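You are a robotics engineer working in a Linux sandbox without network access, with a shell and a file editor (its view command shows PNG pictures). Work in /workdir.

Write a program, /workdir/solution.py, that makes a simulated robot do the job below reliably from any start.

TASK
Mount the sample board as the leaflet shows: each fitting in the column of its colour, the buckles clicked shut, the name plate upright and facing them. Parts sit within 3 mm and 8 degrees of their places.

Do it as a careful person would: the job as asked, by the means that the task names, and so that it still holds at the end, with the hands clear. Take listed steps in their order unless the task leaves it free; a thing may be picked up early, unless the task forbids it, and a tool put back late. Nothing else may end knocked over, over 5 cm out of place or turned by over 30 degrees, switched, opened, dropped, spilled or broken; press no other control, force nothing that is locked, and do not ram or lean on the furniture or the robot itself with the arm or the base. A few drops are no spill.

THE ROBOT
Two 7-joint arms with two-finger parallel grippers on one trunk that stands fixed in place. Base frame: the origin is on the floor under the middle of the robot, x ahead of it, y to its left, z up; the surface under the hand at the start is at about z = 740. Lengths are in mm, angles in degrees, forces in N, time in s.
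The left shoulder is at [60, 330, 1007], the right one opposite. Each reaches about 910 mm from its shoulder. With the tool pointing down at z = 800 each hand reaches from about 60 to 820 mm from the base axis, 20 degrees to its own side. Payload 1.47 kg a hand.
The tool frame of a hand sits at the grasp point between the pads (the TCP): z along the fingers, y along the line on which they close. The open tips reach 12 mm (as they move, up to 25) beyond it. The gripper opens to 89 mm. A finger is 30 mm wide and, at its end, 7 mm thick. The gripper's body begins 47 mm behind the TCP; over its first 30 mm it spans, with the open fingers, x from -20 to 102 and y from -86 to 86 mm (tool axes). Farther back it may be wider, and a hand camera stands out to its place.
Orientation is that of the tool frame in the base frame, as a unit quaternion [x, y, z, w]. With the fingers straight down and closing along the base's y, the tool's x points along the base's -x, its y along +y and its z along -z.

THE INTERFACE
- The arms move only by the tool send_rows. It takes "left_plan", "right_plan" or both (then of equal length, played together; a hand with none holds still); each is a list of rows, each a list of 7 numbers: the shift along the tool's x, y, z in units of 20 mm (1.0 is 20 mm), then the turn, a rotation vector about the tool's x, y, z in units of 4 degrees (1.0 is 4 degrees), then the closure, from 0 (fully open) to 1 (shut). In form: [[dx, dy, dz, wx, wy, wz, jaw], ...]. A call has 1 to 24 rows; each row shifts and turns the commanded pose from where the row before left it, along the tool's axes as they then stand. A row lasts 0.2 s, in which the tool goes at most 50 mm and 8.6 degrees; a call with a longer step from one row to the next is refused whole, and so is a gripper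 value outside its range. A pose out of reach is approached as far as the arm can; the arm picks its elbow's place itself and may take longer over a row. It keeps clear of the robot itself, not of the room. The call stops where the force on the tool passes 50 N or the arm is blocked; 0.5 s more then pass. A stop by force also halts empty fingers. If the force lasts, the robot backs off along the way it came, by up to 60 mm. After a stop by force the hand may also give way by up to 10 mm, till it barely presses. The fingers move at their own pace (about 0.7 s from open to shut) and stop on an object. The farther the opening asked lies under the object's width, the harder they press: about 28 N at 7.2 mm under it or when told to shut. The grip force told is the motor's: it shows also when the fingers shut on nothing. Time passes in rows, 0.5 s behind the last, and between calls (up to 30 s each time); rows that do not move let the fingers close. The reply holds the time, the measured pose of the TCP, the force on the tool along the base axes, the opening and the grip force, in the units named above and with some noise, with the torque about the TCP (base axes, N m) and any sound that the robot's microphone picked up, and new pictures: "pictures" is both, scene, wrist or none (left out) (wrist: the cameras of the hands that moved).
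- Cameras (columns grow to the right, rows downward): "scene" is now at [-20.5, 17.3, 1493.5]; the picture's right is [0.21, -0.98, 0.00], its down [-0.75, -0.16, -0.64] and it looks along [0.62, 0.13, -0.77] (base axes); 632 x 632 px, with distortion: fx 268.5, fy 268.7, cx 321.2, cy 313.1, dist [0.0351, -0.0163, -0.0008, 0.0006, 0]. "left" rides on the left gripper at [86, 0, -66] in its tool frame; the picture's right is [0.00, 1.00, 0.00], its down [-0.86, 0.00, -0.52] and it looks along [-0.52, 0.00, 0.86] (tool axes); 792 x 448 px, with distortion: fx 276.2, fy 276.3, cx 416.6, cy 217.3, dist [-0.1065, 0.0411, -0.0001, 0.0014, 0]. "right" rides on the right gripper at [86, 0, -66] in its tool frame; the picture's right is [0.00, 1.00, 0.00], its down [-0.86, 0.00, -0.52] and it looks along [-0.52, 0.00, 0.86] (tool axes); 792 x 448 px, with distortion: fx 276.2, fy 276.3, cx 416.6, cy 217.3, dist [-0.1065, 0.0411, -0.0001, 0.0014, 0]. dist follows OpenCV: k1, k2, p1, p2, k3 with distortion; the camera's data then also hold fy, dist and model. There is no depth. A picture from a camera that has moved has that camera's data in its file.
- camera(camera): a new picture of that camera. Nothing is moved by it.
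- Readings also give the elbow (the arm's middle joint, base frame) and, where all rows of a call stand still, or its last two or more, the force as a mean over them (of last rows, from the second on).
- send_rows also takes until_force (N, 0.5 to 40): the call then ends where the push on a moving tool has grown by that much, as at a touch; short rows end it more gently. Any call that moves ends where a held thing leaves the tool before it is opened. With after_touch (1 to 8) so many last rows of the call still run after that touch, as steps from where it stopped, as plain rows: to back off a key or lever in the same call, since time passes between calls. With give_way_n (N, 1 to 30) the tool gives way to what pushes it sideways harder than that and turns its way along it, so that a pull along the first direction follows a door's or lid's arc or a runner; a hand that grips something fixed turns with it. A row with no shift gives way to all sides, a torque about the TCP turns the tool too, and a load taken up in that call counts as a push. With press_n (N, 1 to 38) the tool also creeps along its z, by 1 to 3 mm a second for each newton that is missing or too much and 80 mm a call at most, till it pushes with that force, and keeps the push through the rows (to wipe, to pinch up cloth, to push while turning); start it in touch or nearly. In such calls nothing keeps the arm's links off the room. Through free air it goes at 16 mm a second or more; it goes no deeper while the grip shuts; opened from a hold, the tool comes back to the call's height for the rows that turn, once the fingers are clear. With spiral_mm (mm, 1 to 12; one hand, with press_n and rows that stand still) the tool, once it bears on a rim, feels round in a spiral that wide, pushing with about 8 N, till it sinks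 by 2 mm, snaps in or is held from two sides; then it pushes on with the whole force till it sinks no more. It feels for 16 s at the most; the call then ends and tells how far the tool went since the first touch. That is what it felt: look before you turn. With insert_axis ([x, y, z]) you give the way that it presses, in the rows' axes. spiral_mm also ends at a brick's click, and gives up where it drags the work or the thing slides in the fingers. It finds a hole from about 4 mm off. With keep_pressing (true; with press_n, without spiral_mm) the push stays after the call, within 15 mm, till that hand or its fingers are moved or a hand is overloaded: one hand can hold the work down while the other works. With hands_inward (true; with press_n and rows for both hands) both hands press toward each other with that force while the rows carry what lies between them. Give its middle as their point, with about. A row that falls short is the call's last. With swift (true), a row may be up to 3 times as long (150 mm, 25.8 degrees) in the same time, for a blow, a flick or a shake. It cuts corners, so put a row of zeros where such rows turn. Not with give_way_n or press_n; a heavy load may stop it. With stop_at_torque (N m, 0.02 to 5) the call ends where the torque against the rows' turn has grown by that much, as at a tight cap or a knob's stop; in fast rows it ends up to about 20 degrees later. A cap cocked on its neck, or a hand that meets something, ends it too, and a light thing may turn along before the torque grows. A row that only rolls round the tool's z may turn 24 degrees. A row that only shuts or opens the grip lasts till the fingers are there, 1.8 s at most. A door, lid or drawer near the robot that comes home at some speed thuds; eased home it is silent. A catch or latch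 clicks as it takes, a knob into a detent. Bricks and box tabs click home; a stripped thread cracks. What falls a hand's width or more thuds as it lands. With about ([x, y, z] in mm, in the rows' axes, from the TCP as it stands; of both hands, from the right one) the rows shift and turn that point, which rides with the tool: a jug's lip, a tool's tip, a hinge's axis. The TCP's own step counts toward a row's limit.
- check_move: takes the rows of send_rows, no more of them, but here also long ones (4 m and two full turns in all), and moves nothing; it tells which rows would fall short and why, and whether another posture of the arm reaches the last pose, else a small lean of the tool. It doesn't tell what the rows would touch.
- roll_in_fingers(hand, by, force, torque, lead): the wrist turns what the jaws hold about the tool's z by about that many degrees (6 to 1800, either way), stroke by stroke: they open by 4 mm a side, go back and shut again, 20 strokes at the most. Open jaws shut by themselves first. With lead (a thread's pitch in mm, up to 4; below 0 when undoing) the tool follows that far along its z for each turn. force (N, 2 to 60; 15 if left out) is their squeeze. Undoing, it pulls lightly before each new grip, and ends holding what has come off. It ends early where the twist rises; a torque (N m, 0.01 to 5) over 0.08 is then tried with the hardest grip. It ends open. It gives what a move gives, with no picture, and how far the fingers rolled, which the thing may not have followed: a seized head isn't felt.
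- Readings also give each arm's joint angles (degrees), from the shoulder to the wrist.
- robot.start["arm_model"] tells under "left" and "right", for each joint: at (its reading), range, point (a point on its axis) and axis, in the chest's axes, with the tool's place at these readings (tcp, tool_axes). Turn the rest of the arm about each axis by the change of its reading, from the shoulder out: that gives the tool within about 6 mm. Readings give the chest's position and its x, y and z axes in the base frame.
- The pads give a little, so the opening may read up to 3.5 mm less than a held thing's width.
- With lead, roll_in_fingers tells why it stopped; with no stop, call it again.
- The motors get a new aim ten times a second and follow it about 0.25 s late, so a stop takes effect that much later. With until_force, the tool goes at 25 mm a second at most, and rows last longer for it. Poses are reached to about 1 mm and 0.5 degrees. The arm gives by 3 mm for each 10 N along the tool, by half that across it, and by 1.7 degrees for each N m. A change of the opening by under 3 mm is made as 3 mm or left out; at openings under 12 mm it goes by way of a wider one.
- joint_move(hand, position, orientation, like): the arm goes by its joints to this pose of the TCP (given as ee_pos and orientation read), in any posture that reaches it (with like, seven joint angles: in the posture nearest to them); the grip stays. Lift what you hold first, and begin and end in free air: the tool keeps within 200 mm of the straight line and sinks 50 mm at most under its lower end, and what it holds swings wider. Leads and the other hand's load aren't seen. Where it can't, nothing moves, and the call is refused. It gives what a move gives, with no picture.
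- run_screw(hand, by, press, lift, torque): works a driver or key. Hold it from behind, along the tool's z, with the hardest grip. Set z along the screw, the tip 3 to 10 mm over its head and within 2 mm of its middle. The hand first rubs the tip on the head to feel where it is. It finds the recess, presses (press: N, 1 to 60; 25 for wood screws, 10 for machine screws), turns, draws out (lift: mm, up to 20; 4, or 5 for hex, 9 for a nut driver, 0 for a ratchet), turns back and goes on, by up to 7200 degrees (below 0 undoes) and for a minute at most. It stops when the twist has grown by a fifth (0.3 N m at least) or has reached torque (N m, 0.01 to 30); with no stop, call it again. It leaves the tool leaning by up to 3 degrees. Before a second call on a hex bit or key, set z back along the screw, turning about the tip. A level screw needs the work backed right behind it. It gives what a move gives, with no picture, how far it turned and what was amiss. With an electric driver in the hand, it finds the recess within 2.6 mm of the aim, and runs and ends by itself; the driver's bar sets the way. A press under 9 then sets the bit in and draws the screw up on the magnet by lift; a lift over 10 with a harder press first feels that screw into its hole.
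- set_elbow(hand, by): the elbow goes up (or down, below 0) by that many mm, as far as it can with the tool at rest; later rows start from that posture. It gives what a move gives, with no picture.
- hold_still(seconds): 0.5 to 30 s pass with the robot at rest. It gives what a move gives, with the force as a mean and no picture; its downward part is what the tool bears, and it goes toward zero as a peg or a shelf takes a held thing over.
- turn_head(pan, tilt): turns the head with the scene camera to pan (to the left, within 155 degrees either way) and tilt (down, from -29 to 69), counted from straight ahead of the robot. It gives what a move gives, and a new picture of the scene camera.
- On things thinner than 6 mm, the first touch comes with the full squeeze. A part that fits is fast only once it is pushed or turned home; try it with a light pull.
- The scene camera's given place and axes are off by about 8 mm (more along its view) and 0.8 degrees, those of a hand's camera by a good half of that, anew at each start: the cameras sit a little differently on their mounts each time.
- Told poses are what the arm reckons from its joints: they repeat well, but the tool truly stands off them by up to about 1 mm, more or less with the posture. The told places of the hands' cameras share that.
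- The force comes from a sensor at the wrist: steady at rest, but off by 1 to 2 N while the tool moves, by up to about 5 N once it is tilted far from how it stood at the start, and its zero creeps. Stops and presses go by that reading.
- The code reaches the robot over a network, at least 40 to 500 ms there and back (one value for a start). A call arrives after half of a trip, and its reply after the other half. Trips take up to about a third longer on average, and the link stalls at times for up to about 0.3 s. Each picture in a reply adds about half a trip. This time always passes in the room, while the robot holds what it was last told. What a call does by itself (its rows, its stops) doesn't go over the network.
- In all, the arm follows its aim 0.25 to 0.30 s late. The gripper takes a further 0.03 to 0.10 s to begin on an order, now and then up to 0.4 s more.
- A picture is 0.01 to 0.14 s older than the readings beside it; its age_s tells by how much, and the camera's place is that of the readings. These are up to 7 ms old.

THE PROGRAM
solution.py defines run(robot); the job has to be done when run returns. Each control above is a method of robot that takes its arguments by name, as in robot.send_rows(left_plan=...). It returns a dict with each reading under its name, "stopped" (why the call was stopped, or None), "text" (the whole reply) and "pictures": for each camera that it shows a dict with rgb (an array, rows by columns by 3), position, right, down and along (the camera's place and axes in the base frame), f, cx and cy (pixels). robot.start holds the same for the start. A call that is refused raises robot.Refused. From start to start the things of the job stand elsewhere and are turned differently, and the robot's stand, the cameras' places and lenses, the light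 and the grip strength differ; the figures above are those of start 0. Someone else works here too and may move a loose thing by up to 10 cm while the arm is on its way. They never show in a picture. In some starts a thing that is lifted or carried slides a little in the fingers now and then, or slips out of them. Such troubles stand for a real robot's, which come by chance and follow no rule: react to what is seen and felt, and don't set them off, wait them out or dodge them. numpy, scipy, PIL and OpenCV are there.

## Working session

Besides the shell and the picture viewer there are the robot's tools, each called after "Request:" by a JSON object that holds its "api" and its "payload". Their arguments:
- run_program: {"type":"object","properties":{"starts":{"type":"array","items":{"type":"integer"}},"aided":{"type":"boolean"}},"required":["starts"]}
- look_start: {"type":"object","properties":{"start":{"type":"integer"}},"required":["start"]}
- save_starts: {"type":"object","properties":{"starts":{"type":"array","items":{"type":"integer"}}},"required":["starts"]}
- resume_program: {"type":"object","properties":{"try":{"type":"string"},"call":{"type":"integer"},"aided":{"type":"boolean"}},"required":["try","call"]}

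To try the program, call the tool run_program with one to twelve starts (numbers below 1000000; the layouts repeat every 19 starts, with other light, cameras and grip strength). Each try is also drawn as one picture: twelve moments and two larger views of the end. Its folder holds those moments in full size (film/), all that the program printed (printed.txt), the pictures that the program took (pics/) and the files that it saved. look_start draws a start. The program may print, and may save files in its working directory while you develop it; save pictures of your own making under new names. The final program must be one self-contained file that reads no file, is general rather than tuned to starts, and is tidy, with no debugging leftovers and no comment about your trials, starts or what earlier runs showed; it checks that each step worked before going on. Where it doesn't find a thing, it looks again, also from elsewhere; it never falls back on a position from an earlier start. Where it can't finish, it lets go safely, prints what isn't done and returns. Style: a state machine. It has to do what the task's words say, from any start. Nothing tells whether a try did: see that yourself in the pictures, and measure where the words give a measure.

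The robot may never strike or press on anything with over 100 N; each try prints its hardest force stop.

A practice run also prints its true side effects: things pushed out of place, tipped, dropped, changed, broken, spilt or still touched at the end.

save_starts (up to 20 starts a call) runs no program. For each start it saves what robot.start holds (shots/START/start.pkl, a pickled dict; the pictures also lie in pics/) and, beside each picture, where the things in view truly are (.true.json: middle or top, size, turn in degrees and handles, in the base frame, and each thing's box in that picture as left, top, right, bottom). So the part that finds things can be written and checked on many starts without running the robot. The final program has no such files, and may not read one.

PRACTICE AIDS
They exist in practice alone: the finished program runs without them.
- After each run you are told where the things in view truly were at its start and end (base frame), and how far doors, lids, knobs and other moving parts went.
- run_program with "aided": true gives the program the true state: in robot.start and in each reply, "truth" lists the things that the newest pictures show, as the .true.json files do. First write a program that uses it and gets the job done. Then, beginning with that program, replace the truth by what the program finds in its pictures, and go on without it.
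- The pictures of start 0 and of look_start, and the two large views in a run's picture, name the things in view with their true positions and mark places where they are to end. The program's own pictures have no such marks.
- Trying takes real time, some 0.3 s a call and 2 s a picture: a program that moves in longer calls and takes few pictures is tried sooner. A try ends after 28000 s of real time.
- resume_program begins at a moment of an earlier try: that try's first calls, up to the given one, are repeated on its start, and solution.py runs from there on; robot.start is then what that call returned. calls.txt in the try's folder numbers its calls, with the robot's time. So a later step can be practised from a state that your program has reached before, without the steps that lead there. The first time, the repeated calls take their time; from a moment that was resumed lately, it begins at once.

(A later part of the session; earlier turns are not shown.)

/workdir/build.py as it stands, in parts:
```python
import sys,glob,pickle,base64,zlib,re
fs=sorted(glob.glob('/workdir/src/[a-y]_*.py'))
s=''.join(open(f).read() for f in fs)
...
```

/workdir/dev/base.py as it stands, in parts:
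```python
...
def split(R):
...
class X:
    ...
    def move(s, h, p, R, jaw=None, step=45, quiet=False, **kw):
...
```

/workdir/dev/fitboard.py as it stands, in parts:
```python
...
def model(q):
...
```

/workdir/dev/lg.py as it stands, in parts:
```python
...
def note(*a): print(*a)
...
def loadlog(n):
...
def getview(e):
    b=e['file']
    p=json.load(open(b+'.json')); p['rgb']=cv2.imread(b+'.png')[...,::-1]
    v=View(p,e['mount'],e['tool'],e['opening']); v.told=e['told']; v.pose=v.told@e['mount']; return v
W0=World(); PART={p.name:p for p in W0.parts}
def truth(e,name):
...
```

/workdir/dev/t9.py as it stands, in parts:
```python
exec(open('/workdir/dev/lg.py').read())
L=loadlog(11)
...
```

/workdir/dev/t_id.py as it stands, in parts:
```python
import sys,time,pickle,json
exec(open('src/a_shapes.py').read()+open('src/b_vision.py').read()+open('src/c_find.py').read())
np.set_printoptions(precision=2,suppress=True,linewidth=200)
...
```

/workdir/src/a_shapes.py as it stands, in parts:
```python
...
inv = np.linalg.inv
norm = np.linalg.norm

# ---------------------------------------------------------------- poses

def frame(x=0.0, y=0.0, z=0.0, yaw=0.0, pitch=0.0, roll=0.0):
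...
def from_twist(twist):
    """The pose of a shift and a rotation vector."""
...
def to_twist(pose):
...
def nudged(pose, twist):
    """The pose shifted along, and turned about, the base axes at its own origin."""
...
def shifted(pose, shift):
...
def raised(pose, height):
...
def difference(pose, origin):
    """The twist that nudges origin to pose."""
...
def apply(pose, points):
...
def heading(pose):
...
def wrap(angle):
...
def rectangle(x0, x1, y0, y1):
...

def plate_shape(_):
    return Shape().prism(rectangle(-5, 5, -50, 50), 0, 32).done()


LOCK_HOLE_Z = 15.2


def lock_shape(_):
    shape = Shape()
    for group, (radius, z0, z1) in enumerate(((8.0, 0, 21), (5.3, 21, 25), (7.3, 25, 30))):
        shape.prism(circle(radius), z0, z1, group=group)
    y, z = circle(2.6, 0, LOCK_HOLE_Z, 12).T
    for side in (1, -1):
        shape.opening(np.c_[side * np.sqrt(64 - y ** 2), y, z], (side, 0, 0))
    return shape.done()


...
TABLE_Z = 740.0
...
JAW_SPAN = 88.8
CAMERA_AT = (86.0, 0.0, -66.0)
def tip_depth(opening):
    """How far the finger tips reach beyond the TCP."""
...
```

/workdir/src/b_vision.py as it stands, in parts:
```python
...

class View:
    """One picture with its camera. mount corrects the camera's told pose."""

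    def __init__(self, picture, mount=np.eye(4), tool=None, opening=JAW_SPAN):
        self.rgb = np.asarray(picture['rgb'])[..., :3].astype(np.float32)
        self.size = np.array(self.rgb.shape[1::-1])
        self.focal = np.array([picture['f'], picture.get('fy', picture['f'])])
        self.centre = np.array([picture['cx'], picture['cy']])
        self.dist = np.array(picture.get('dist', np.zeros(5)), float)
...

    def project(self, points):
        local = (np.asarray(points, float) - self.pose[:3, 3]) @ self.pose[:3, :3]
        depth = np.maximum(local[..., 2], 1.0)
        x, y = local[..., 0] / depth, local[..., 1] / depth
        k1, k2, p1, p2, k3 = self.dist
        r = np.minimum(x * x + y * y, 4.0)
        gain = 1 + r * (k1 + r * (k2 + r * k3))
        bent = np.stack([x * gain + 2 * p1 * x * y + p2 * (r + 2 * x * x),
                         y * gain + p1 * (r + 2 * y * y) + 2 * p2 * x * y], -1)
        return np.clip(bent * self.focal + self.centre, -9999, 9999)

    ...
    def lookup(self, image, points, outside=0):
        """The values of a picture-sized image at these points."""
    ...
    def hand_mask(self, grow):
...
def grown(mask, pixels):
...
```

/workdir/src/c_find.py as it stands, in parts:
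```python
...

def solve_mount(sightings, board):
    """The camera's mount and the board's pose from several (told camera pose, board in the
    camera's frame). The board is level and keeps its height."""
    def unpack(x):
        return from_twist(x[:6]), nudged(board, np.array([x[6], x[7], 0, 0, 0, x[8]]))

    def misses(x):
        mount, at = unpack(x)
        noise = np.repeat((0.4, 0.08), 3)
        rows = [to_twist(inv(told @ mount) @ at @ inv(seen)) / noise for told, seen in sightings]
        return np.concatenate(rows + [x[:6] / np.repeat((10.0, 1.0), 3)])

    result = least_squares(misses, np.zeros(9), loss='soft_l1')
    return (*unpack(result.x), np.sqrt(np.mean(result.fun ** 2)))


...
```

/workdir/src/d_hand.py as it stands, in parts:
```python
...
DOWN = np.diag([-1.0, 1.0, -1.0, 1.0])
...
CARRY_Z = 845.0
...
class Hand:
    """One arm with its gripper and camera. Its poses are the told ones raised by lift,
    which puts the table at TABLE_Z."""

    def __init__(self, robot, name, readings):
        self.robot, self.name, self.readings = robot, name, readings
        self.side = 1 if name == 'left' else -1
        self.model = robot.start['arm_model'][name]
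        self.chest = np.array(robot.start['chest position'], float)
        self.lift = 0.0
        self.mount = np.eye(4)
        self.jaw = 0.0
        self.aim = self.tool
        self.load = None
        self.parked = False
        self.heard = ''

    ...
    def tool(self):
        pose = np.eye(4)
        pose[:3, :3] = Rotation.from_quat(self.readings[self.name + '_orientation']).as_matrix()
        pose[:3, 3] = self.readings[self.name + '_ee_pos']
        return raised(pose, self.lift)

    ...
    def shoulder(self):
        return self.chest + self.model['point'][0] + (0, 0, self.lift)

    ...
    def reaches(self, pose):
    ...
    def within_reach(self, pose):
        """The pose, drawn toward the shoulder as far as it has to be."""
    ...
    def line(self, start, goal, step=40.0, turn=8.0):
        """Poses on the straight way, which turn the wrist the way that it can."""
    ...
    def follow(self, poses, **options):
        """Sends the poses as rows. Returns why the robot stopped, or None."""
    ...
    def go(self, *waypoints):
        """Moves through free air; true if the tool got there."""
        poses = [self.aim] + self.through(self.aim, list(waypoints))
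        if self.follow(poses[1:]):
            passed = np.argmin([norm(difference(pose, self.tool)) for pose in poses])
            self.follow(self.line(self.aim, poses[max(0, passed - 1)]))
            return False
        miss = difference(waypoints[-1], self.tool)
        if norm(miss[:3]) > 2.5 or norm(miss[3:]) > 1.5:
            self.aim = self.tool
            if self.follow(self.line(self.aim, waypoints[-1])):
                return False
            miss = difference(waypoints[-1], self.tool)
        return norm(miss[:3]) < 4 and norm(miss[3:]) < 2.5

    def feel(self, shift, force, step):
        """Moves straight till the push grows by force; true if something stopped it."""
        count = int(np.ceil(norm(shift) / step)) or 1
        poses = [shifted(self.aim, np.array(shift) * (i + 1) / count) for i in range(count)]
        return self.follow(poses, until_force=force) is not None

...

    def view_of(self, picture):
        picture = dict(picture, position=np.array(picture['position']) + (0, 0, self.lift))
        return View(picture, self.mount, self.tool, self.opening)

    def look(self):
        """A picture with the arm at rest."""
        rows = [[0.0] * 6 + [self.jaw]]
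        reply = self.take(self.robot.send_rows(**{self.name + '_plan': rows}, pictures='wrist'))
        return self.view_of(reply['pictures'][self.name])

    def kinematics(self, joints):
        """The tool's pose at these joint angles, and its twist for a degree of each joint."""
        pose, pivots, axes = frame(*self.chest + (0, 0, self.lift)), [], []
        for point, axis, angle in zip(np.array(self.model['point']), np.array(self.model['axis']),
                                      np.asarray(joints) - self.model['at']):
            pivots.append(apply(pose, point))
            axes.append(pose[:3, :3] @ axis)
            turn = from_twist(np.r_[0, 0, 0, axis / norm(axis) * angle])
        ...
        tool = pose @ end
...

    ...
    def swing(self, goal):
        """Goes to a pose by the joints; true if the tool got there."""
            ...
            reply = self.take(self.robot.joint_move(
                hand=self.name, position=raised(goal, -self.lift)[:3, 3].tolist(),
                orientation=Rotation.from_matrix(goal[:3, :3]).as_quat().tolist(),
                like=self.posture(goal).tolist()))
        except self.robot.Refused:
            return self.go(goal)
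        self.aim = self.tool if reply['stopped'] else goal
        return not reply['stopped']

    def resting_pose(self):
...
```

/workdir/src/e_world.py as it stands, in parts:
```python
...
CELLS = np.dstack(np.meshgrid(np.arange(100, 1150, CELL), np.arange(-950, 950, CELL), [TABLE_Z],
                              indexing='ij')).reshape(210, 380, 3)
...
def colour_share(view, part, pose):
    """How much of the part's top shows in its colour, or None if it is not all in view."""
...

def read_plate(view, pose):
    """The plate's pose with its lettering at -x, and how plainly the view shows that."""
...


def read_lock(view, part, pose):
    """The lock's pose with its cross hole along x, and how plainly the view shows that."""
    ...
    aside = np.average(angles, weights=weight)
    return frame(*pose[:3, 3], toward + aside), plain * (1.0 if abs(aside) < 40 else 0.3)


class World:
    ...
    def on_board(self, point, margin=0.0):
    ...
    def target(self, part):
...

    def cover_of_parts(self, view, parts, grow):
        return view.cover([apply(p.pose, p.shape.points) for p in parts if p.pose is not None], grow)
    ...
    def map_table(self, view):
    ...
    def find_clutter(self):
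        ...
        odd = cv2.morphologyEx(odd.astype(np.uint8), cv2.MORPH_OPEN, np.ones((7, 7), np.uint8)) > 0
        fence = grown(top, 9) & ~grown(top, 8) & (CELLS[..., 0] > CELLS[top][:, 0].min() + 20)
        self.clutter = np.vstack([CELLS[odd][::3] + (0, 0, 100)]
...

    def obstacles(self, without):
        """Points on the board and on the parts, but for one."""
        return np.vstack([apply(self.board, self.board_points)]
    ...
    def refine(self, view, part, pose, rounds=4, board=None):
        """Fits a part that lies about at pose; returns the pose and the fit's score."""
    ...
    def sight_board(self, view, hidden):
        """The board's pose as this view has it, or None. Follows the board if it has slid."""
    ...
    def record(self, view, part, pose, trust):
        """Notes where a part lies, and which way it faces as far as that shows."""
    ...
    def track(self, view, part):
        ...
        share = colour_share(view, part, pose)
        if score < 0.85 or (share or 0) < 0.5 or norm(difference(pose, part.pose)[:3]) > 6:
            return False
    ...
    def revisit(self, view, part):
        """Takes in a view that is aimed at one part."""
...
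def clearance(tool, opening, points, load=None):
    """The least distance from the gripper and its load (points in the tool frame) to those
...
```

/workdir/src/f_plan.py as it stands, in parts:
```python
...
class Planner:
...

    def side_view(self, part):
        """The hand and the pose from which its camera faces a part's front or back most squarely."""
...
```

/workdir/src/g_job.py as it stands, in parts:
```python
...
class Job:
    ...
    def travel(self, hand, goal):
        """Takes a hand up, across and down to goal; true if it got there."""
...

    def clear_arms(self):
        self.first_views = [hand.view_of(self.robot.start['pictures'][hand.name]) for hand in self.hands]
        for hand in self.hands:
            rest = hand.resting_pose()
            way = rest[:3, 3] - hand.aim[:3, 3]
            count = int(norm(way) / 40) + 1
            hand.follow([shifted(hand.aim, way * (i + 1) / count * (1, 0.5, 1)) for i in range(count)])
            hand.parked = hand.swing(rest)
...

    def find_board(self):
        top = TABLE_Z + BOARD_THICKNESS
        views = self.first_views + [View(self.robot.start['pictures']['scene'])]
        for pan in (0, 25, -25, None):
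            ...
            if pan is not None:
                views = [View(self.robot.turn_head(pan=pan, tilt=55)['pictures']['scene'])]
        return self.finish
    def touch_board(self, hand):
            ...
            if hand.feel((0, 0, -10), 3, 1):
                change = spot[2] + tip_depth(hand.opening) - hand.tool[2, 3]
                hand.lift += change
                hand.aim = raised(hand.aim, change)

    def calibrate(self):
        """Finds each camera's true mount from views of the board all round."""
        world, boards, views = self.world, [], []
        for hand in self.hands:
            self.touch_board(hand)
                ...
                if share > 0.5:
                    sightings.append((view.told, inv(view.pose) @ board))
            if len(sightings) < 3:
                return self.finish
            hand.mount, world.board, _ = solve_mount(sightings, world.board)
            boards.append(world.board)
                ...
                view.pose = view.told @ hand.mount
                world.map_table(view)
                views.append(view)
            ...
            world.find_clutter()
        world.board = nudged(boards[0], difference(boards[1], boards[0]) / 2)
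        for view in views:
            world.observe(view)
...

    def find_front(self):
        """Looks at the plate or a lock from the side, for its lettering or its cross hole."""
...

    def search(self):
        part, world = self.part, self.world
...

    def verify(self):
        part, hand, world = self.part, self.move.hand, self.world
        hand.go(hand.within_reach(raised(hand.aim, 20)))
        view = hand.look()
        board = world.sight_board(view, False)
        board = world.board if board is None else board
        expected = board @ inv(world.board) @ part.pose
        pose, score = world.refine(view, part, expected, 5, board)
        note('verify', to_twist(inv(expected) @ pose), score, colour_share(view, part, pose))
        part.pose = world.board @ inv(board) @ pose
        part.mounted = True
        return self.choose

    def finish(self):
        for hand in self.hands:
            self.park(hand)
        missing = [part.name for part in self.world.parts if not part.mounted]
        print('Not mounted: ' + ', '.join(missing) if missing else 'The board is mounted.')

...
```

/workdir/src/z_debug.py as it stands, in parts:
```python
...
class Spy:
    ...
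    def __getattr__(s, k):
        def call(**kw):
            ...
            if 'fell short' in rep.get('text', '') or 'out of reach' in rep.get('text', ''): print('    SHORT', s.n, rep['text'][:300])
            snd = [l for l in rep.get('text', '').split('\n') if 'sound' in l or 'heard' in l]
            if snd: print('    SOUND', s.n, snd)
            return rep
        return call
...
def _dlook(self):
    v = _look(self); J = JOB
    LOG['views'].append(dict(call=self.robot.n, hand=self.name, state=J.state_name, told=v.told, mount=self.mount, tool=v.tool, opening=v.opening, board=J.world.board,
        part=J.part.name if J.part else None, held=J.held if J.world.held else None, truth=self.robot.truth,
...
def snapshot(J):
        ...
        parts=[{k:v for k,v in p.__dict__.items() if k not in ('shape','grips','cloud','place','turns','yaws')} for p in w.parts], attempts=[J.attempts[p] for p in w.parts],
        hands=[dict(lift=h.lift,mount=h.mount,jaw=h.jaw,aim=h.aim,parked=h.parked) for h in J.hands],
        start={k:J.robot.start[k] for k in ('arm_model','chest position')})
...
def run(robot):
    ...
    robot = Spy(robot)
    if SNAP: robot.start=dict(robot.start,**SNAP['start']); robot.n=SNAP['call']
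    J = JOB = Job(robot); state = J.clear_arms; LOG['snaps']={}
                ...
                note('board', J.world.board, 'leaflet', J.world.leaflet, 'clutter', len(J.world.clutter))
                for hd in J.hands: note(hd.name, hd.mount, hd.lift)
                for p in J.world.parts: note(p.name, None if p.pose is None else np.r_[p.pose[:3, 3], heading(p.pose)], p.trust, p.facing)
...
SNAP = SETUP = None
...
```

```bash
cd /workdir && cat > dev/ed.py <<'EOF'
def sub(f,a,b):
    f='/workdir/src/'+{'a':'a_shapes','b':'b_vision','c':'c_find','d':'d_hand','e':'e_world','f':'f_plan','g':'g_job','z':'z_debug'}[f]+'.py'
    s=open(f).read(); assert s.count(a)==1,(f,s.count(a),a); open(f,'w').write(s.replace(a,b))
def between(f,a,b,new):
    f='/workdir/src/'+{'a':'a_shapes','b':'b_vision','c':'c_find','d':'d_hand','e':'e_world','f':'f_plan','g':'g_job','z':'z_debug'}[f]+'.py'
    s=open(f).read(); assert s.count(a)==1,(f,s.count(a),a); i=s.index(a); j=s.index(b,i+1) if b else len(s); open(f,'w').write(s[:i]+new+s[j:])
EOF
python - <<'EOF'
exec(open('/workdir/dev/ed.py').read())
# camera rigid on the tool
between('b','class View:','    def project(','''def told_pose(picture):
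    u, _, v = np.linalg.svd(np.column_stack([picture[k] for k in ('right', 'down', 'along')]))
    pose = frame(*picture['position'])
    pose[:3, :3] = u @ v
    return pose


class View:
    """One picture with its camera's pose and, for a hand's camera, the state of that hand."""

    def __init__(self, picture, pose, tool=None, opening=JAW_SPAN):
        self.rgb = np.asarray(picture['rgb'])[..., :3].astype(np.float32)
        self.size = np.array(self.rgb.shape[1::-1])
        self.focal = np.array([picture['f'], picture.get('fy', picture['f'])])
        self.centre = np.array([picture['cx'], picture['cy']])
        self.dist = np.array(picture.get('dist', np.zeros(5)), float)
        self.pose, self.tool, self.opening = pose, tool, opening
        self._classes = None

''')
between('c','def solve_mount(','# ------','''def solve_camera(sightings, camera, board):
    """The camera's pose on the tool and the board's pose, from first guesses of both and several
    (tool's pose, board in the camera's frame). The board is level and keeps its height."""
    def unpack(x):
        return camera @ from_twist(x[:6]), nudged(board, np.array([x[6], x[7], 0, 0, 0, x[8]]))

    def misses(x):
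        mount, at = unpack(x)
        noise = np.repeat((0.4, 0.08), 3)
        rows = [to_twist(inv(tool @ mount) @ at @ inv(seen)) / noise for tool, seen in sightings]
        return np.concatenate(rows + [x[:6] / np.repeat((10.0, 1.0), 3)])

    result = least_squares(misses, np.zeros(9), loss='soft_l1')
    note('camera', result.x, np.sqrt(np.mean(result.fun ** 2)), len(sightings))
    return unpack(result.x)


''')
sub('d','''Its poses are the told ones raised by lift,
    which puts the table at TABLE_Z."""''','''Its poses are the told ones shifted by offset,
    which puts the table at TABLE_Z and makes both arms agree."""''')
sub('d','''        self.lift = 0.0
        self.mount = np.eye(4)
        self.jaw = 0.0
        self.aim = self.tool
''','''        self.offset = np.zeros(3)
        self.jaw = 0.0
        self.aim = self.tool
        self.camera = inv(self.tool) @ told_pose(robot.start['pictures'][name])
''')
sub('d','return raised(pose, self.lift)','return shifted(pose, self.offset)')
sub('d',"self.model['point'][0] + (0, 0, self.lift)","self.model['point'][0] + self.offset")
sub('d',"frame(*self.chest + (0, 0, self.lift))","frame(*self.chest + self.offset)")
sub('d',"raised(goal, -self.lift)[:3, 3].tolist()","(goal[:3, 3] - self.offset).tolist()")
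between('d','    def view_of(','    def look(','''    def view_of(self, picture):
        return View(picture, self.tool @ self.camera, self.tool, self.opening)

    def correct(self, shift):
        self.offset = self.offset + shift
        self.aim = shifted(self.aim, shift)

''')
between('d','        miss = difference(waypoints[-1], self.tool)\n        if norm(miss[:3]) > 2.5','    def feel(','''        for _ in range(3):
            miss = difference(self.aim, self.tool)
            if norm(miss[:3]) < 2.5 and norm(miss[3:]) < 1.5:
                return True
            self.follow([self.aim])
        self.swing(self.tool)
        return False

''')
sub('d','''        except self.robot.Refused:
            return self.go(goal)
''','''        except self.robot.Refused:
            note('REFUSED')
            return self.follow(self.line(self.aim, goal)) is None
''')
# plate and lock
between('e','def read_plate(','def read_lock(','''def ripple(view, pose, side, z):
    """How unevenly bright a band along one face of the plate is."""
    y, z = np.meshgrid(np.arange(-44, 44.1, 0.5), z + np.arange(-3, 3.1, 0.5))
    pixels = view.project(apply(pose, np.dstack([np.full_like(y, 5 * side), y, z])))
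    light = cv2.remap(view.rgb[..., :2].sum(2), pixels.astype(np.float32), None, cv2.INTER_LINEAR)
    light = gaussian_filter1d(light.mean(0) + 1, 1.5)
    return 1.5 * np.median(np.abs(light / gaussian_filter1d(light, 8) - 1))


def read_plate(view, pose):
    """The plate's pose with its lettering at -x, and how plainly the view shows that."""
    side = np.sign(apply(inv(pose), view.pose[:3, 3])[0])
    face = apply(pose, [(5 * side, y, z) for y, z in rectangle(-44, 44, 12, 28)])
    area = abs(cv2.contourArea(np.float32(view.project(face))))
    if area < 700 or not view.lookup(~view.hand_mask(3), face, False).all():
        return pose, 0.0
    marks = ripple(view, pose, side, LETTERING_Z)
    note('ripple', marks, area)
    if 0.018 < marks < 0.035:
        return pose, 0.0
    return (pose @ frame(yaw=180) if (marks > 0.03) == (side > 0) else pose), 1.0


''')
sub('a','def plate_shape(_):','LETTERING_Z = 20.5\nLOCK_HOLE_Z = 15.2\n\n\ndef plate_shape(_):')
sub('a','LOCK_HOLE_Z = 15.2\n\n\ndef lock_shape','def lock_shape')
sub('e','return frame(*pose[:3, 3], toward + aside), plain * (1.0 if abs(aside) < 40 else 0.3)','return frame(*pose[:3, 3], toward + aside), min(plain, 0.6) * (1.0 if abs(aside) < 40 else 0.3)')
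between('e',"        fence = grown(top, 9)","\n    def obstacles(",'''        sides = CELLS[..., 0] > CELLS[top][:, 0].min() + 50
        outside, inside = grown(top, 9) & ~grown(top, 8), grown(~top, 6) & ~grown(~top, 5)
        self.clutter = np.vstack([CELLS[odd | outside & sides][::3] + (0, 0, 100)]
                                 + [CELLS[inside & sides][::3] + (0, 0, z) for z in (250, 350)])
''')
between('g','    def clear_arms(','    def find_board(','''    def clear_arms(self):
        self.first_views = [hand.view_of(self.robot.start['pictures'][hand.name]) for hand in self.hands]
        for hand in sorted(self.hands, key=lambda hand: -hand.side * hand.aim[1, 3]):
            hand.parked = hand.swing(hand.resting_pose())
        return self.find_board

''')
sub('g',"views = self.first_views + [View(self.robot.start['pictures']['scene'])]","scene = self.robot.start['pictures']['scene']\n        views = self.first_views + [View(scene, told_pose(scene))]")
sub('g',"views = [View(self.robot.turn_head(pan=pan, tilt=55)['pictures']['scene'])]","scene = self.robot.turn_head(pan=pan, tilt=55)['pictures']['scene']\n                views = [View(scene, told_pose(scene))]")
sub('g','''                change = spot[2] + tip_depth(hand.opening) - hand.tool[2, 3]
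                hand.lift += change
                hand.aim = raised(hand.aim, change)
''','''                hand.correct((0, 0, spot[2] + tip_depth(hand.opening) - hand.tool[2, 3]))
''')
sub('g',"world, boards, views = self.world, [], []\n        for hand in self.hands:","world, views = self.world, []\n        for hand, first in zip(self.hands, self.first_views):")
sub('g',"sightings.append((view.told, inv(view.pose) @ board))","sightings.append((view.tool, inv(view.pose) @ board))")
between('g',"            hand.mount, world.board, _ = solve_mount","                world.map_table(view)",'''            hand.camera, board = solve_camera(sightings, hand.camera, world.board)
            if hand is self.hands[0]:
                world.board = board
            shift = world.board[:3, 3] - board[:3, 3]
            hand.correct(shift)
            first.tool = raised(first.tool, hand.offset[2])
            for view in own + [first]:
                view.tool = shifted(view.tool, shift)
                view.pose = view.tool @ hand.camera
''')
sub('g',"        world.board = nudged(boards[0], difference(boards[1], boards[0]) / 2)\n","")
between('g',"    def verify(self):","    def finish(",'''    def verify(self):
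        """Looks whether the part sits in its place; if not, it counts as loose again."""
        part, hand, world = self.part, self.move.hand, self.world
        hand.go(hand.within_reach(raised(hand.aim, 20)))
        view = hand.look()
        board = world.sight_board(view, False)
        board = world.board if board is None else board
        pose, score = world.refine(view, part, board @ inv(world.board) @ part.pose, 5, board)
        world.record(view, part, world.board @ inv(board) @ pose, 1.0)
        if part.kind == 'name plate':
            part.facing = 0.0
            self.see_front()
        miss = world.misplacement(part)
        note('verify', miss, score, colour_share(view, part, pose), part.facing)
        part.mounted = miss[0] < 2.5 and miss[1] < 5
        return self.choose

''')
between('g',"    def find_front(self):","    def search(",'''    def see_front(self):
        """Looks at the plate or a lock from the side, for its lettering or its cross hole."""
        for hand, pose in self.planner.side_views(self.part):
            if self.part.pose is not None and not self.part.front_known and self.travel(hand, pose):
                self.world.revisit(hand.look(), self.part)

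    def find_front(self):
        self.see_front()
        if self.part.pose is None or not (self.part.front_known or self.attempts[self.part] > 2):
            return self.choose
        return self.approach

''')
between('f',"    def side_view(self, part):",None,'''    def side_views(self, part):
        """For a part's front and back, the hand and the pose from which its camera faces it best."""
        tall, best = self.world.tall_things, {}
        for hand, turn in itertools.product(self.hands, range(0, 360, 30)):
            pose = frame(*part.pose[:2, 3], CARRY_Z + 15, heading(part.pose) + turn) @ frame(-30) @ DOWN
            pose = hand.within_reach(pose)
            if hand.reaches(pose) and clearance(pose, JAW_SPAN, tall) >= 15:
                sight = apply(inv(part.pose) @ pose, CAMERA_AT)
                worth = abs(sight[0]) / norm(sight[:2]) / norm(sight) * (1 - 0.1 * hand.parked)
                if worth > best.get(sight[0] > 0, (0,))[0]:
                    best[sight[0] > 0] = (worth, hand, pose)
        return [option[1:] for option in sorted(best.values(), key=lambda option: -option[0])]
''')
sub('e',"    def cover_of_parts(self",'''    def misplacement(self, part):
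        """How far (mm, degrees) a part is from its place."""
        if part.pose is None:
            return np.inf, np.inf
        miss = inv(self.target(part)) @ part.pose
        turn = min(abs(wrap(heading(miss) - turn)) for turn in part.turns)
        return norm(miss[:3, 3]), turn * (part.kind != 'cord end')

    def cover_of_parts(self''')
sub('e',"if score < 0.85 or (share or 0) < 0.5","if score < 0.85 - 0.35 * self.on_board(pose[:3, 3]) or (share or 0) < 0.5")
sub('z',"told=v.told, mount=self.mount, ","pose=v.pose, ")
sub('z',"dict(lift=h.lift,mount=h.mount,","dict(offset=h.offset,camera=h.camera,")
sub('z',"hd.name, hd.mount, hd.lift","hd.name, hd.camera, hd.offset")
sub('z',"robot.start=dict(robot.start,**SNAP['start'])","robot.start=dict(robot.start,**SNAP['start'],pictures={n:dict(position=(0,0,0),right=(1,0,0),down=(0,1,0),along=(0,0,1)) for n in ('left','right')})")
sub('z',"            snd = [l for l in rep.get('text', '').split('\\n') if 'sound' in l or 'heard' in l]\n            if snd: print('    SOUND', s.n, snd)","            if rep.get('heard'): print('    SOUND', s.n, rep['heard'])")
s=open('/workdir/dev/lg.py').read()
s=s.replace("v=View(p,e['mount'],e['tool'],e['opening']); v.told=e['told']; v.pose=v.told@e['mount']; return v","return View(p,e['pose'] if 'pose' in e else e['told']@e['mount'],e['tool'],e['opening'])")
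open('/workdir/dev/lg.py','w').write(s)
EOF
cat > dev/t8.py <<'EOF'
exec(open('/workdir/dev/lg.py').read())
P=PART['name plate']; note=lambda *a:None
for r in ('12.2','12.1','7'):
  L=loadlog(r)
  for e in L['views']:
    t=truth(e,'name plate')
    if t is None or e['board'] is None or np.allclose(e['mount'],np.eye(4)): continue
    v=getview(e); p=frame(t[0][0],t[0][1],t[0][2]-16,t[1]+90)
    if abs(p[2,3]-757)<2: p[2,3]=756
    side=np.sign(apply(inv(p), v.pose[:3, 3])[0])
    face = apply(p, [(5 * side, y, z) for y, z in rectangle(-44, 44, 12, 28)]); area = abs(cv2.contourArea(np.float32(v.project(face))))
    if area<400 or not v.lookup(~v.hand_mask(3),face,False).all(): continue
    W0.board=e['board']; p,sc=W0.refine(v,P,p,5)
    print(r,e['call'],side,round(area),round(sc,2),round(ripple(v,p,side,20.5),3),round(ripple(v,p,side,11.5),3))
EOF
python dev/t8.py; python build.py
```

```text
12.2 60 -1.0 1439 0.97 0.163 0.006
12.2 223 1.0 4008 0.77 0.008 0.016
12.2 229 1.0 2353 0.85 0.005 0.011
12.2 286 1.0 3344 0.86 0.005 0.014
12.2 370 1.0 4992 0.82 0.011 0.017
12.2 406 1.0 762 0.42 0.01 0.029
12.2 570 1.0 1904 0.22 0.011 0.019
12.1 37 -1.0 1339 0.91 0.135 0.005
12.1 39 -1.0 1022 0.98 0.126 0.007
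12.1 41 -1.0 578 0.99 0.093 0.027
12.1 43 -1.0 478 0.98 0.09 0.011
12.1 61 1.0 1409 0.97 0.004 0.004
12.1 140 -1.0 3556 0.7 0.172 0.009
12.1 149 -1.0 2112 0.81 0.145 0.009
12.1 183 -1.0 3322 0.75 0.178 0.012
12.1 240 -1.0 4003 0.77 0.195 0.011
12.1 416 -1.0 1850 0.04 0.138 0.013
12.1 496 -1.0 5805 0.51 0.169 0.013
7 42 1.0 427 0.96 0.004 0.005
7 44 1.0 601 0.97 0.006 0.005
7 46 1.0 480 0.98 0.006 0.008
7 64 -1.0 1554 0.93 0.267 0.005
7 68 1.0 1557 0.95 0.006 0.005
7 115 1.0 875 0.9 0.003 0.005
7 187 -1.0 3780 0.69 0.247 0.012
7 194 -1.0 2235 0.77 0.248 0.012
7 196 -1.0 1723 0.47 0.187 0.013
7 198 -1.0 2771 0.47 0.187 0.021
7 239 -1.0 3197 0.73 0.256 0.013
7 427 -1.0 634 0.74 0.032 0.009
7 500 1.0 992 0.86 0.006 0.01
7 613 -1.0 1844 0.34 0.215 0.02
2012 lines
```

```bash
cd /workdir && python - <<'EOF'
exec(open('/workdir/dev/ed.py').read())
sub('e',"if 0.018 < marks < 0.035:","if 0.02 < marks < 0.06:")
sub('e',"(marks > 0.03) ==","(marks > 0.04) ==")
EOF
python build.py
cat > dev/sumr.sh <<'EOF'
#!/bin/bash
# usage: sumr.sh rundir
f=$1/printed.txt
echo "== $1"; grep "STOP\|SHORT\|SOUND\|REFUSED\|search \|RELAY\|slipped\|put_aside\|Traceback\|Error\|mounted\|camera \[" $f | grep -v "SOUND.*snap" | cut -c1-${2:-170}
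echo "pecks: $(grep -c seated $f) approaches: $(grep -c '] t=.* approach' $f) grasps: $(grep -c '] t=.* grasp' $f) slid: $(grep -c 'slid ' $f) snaps: $(grep -c 'SOUND.*snap' $f)"
EOF
chmod +x dev/sumr.sh
```

```text
2012 lines
```

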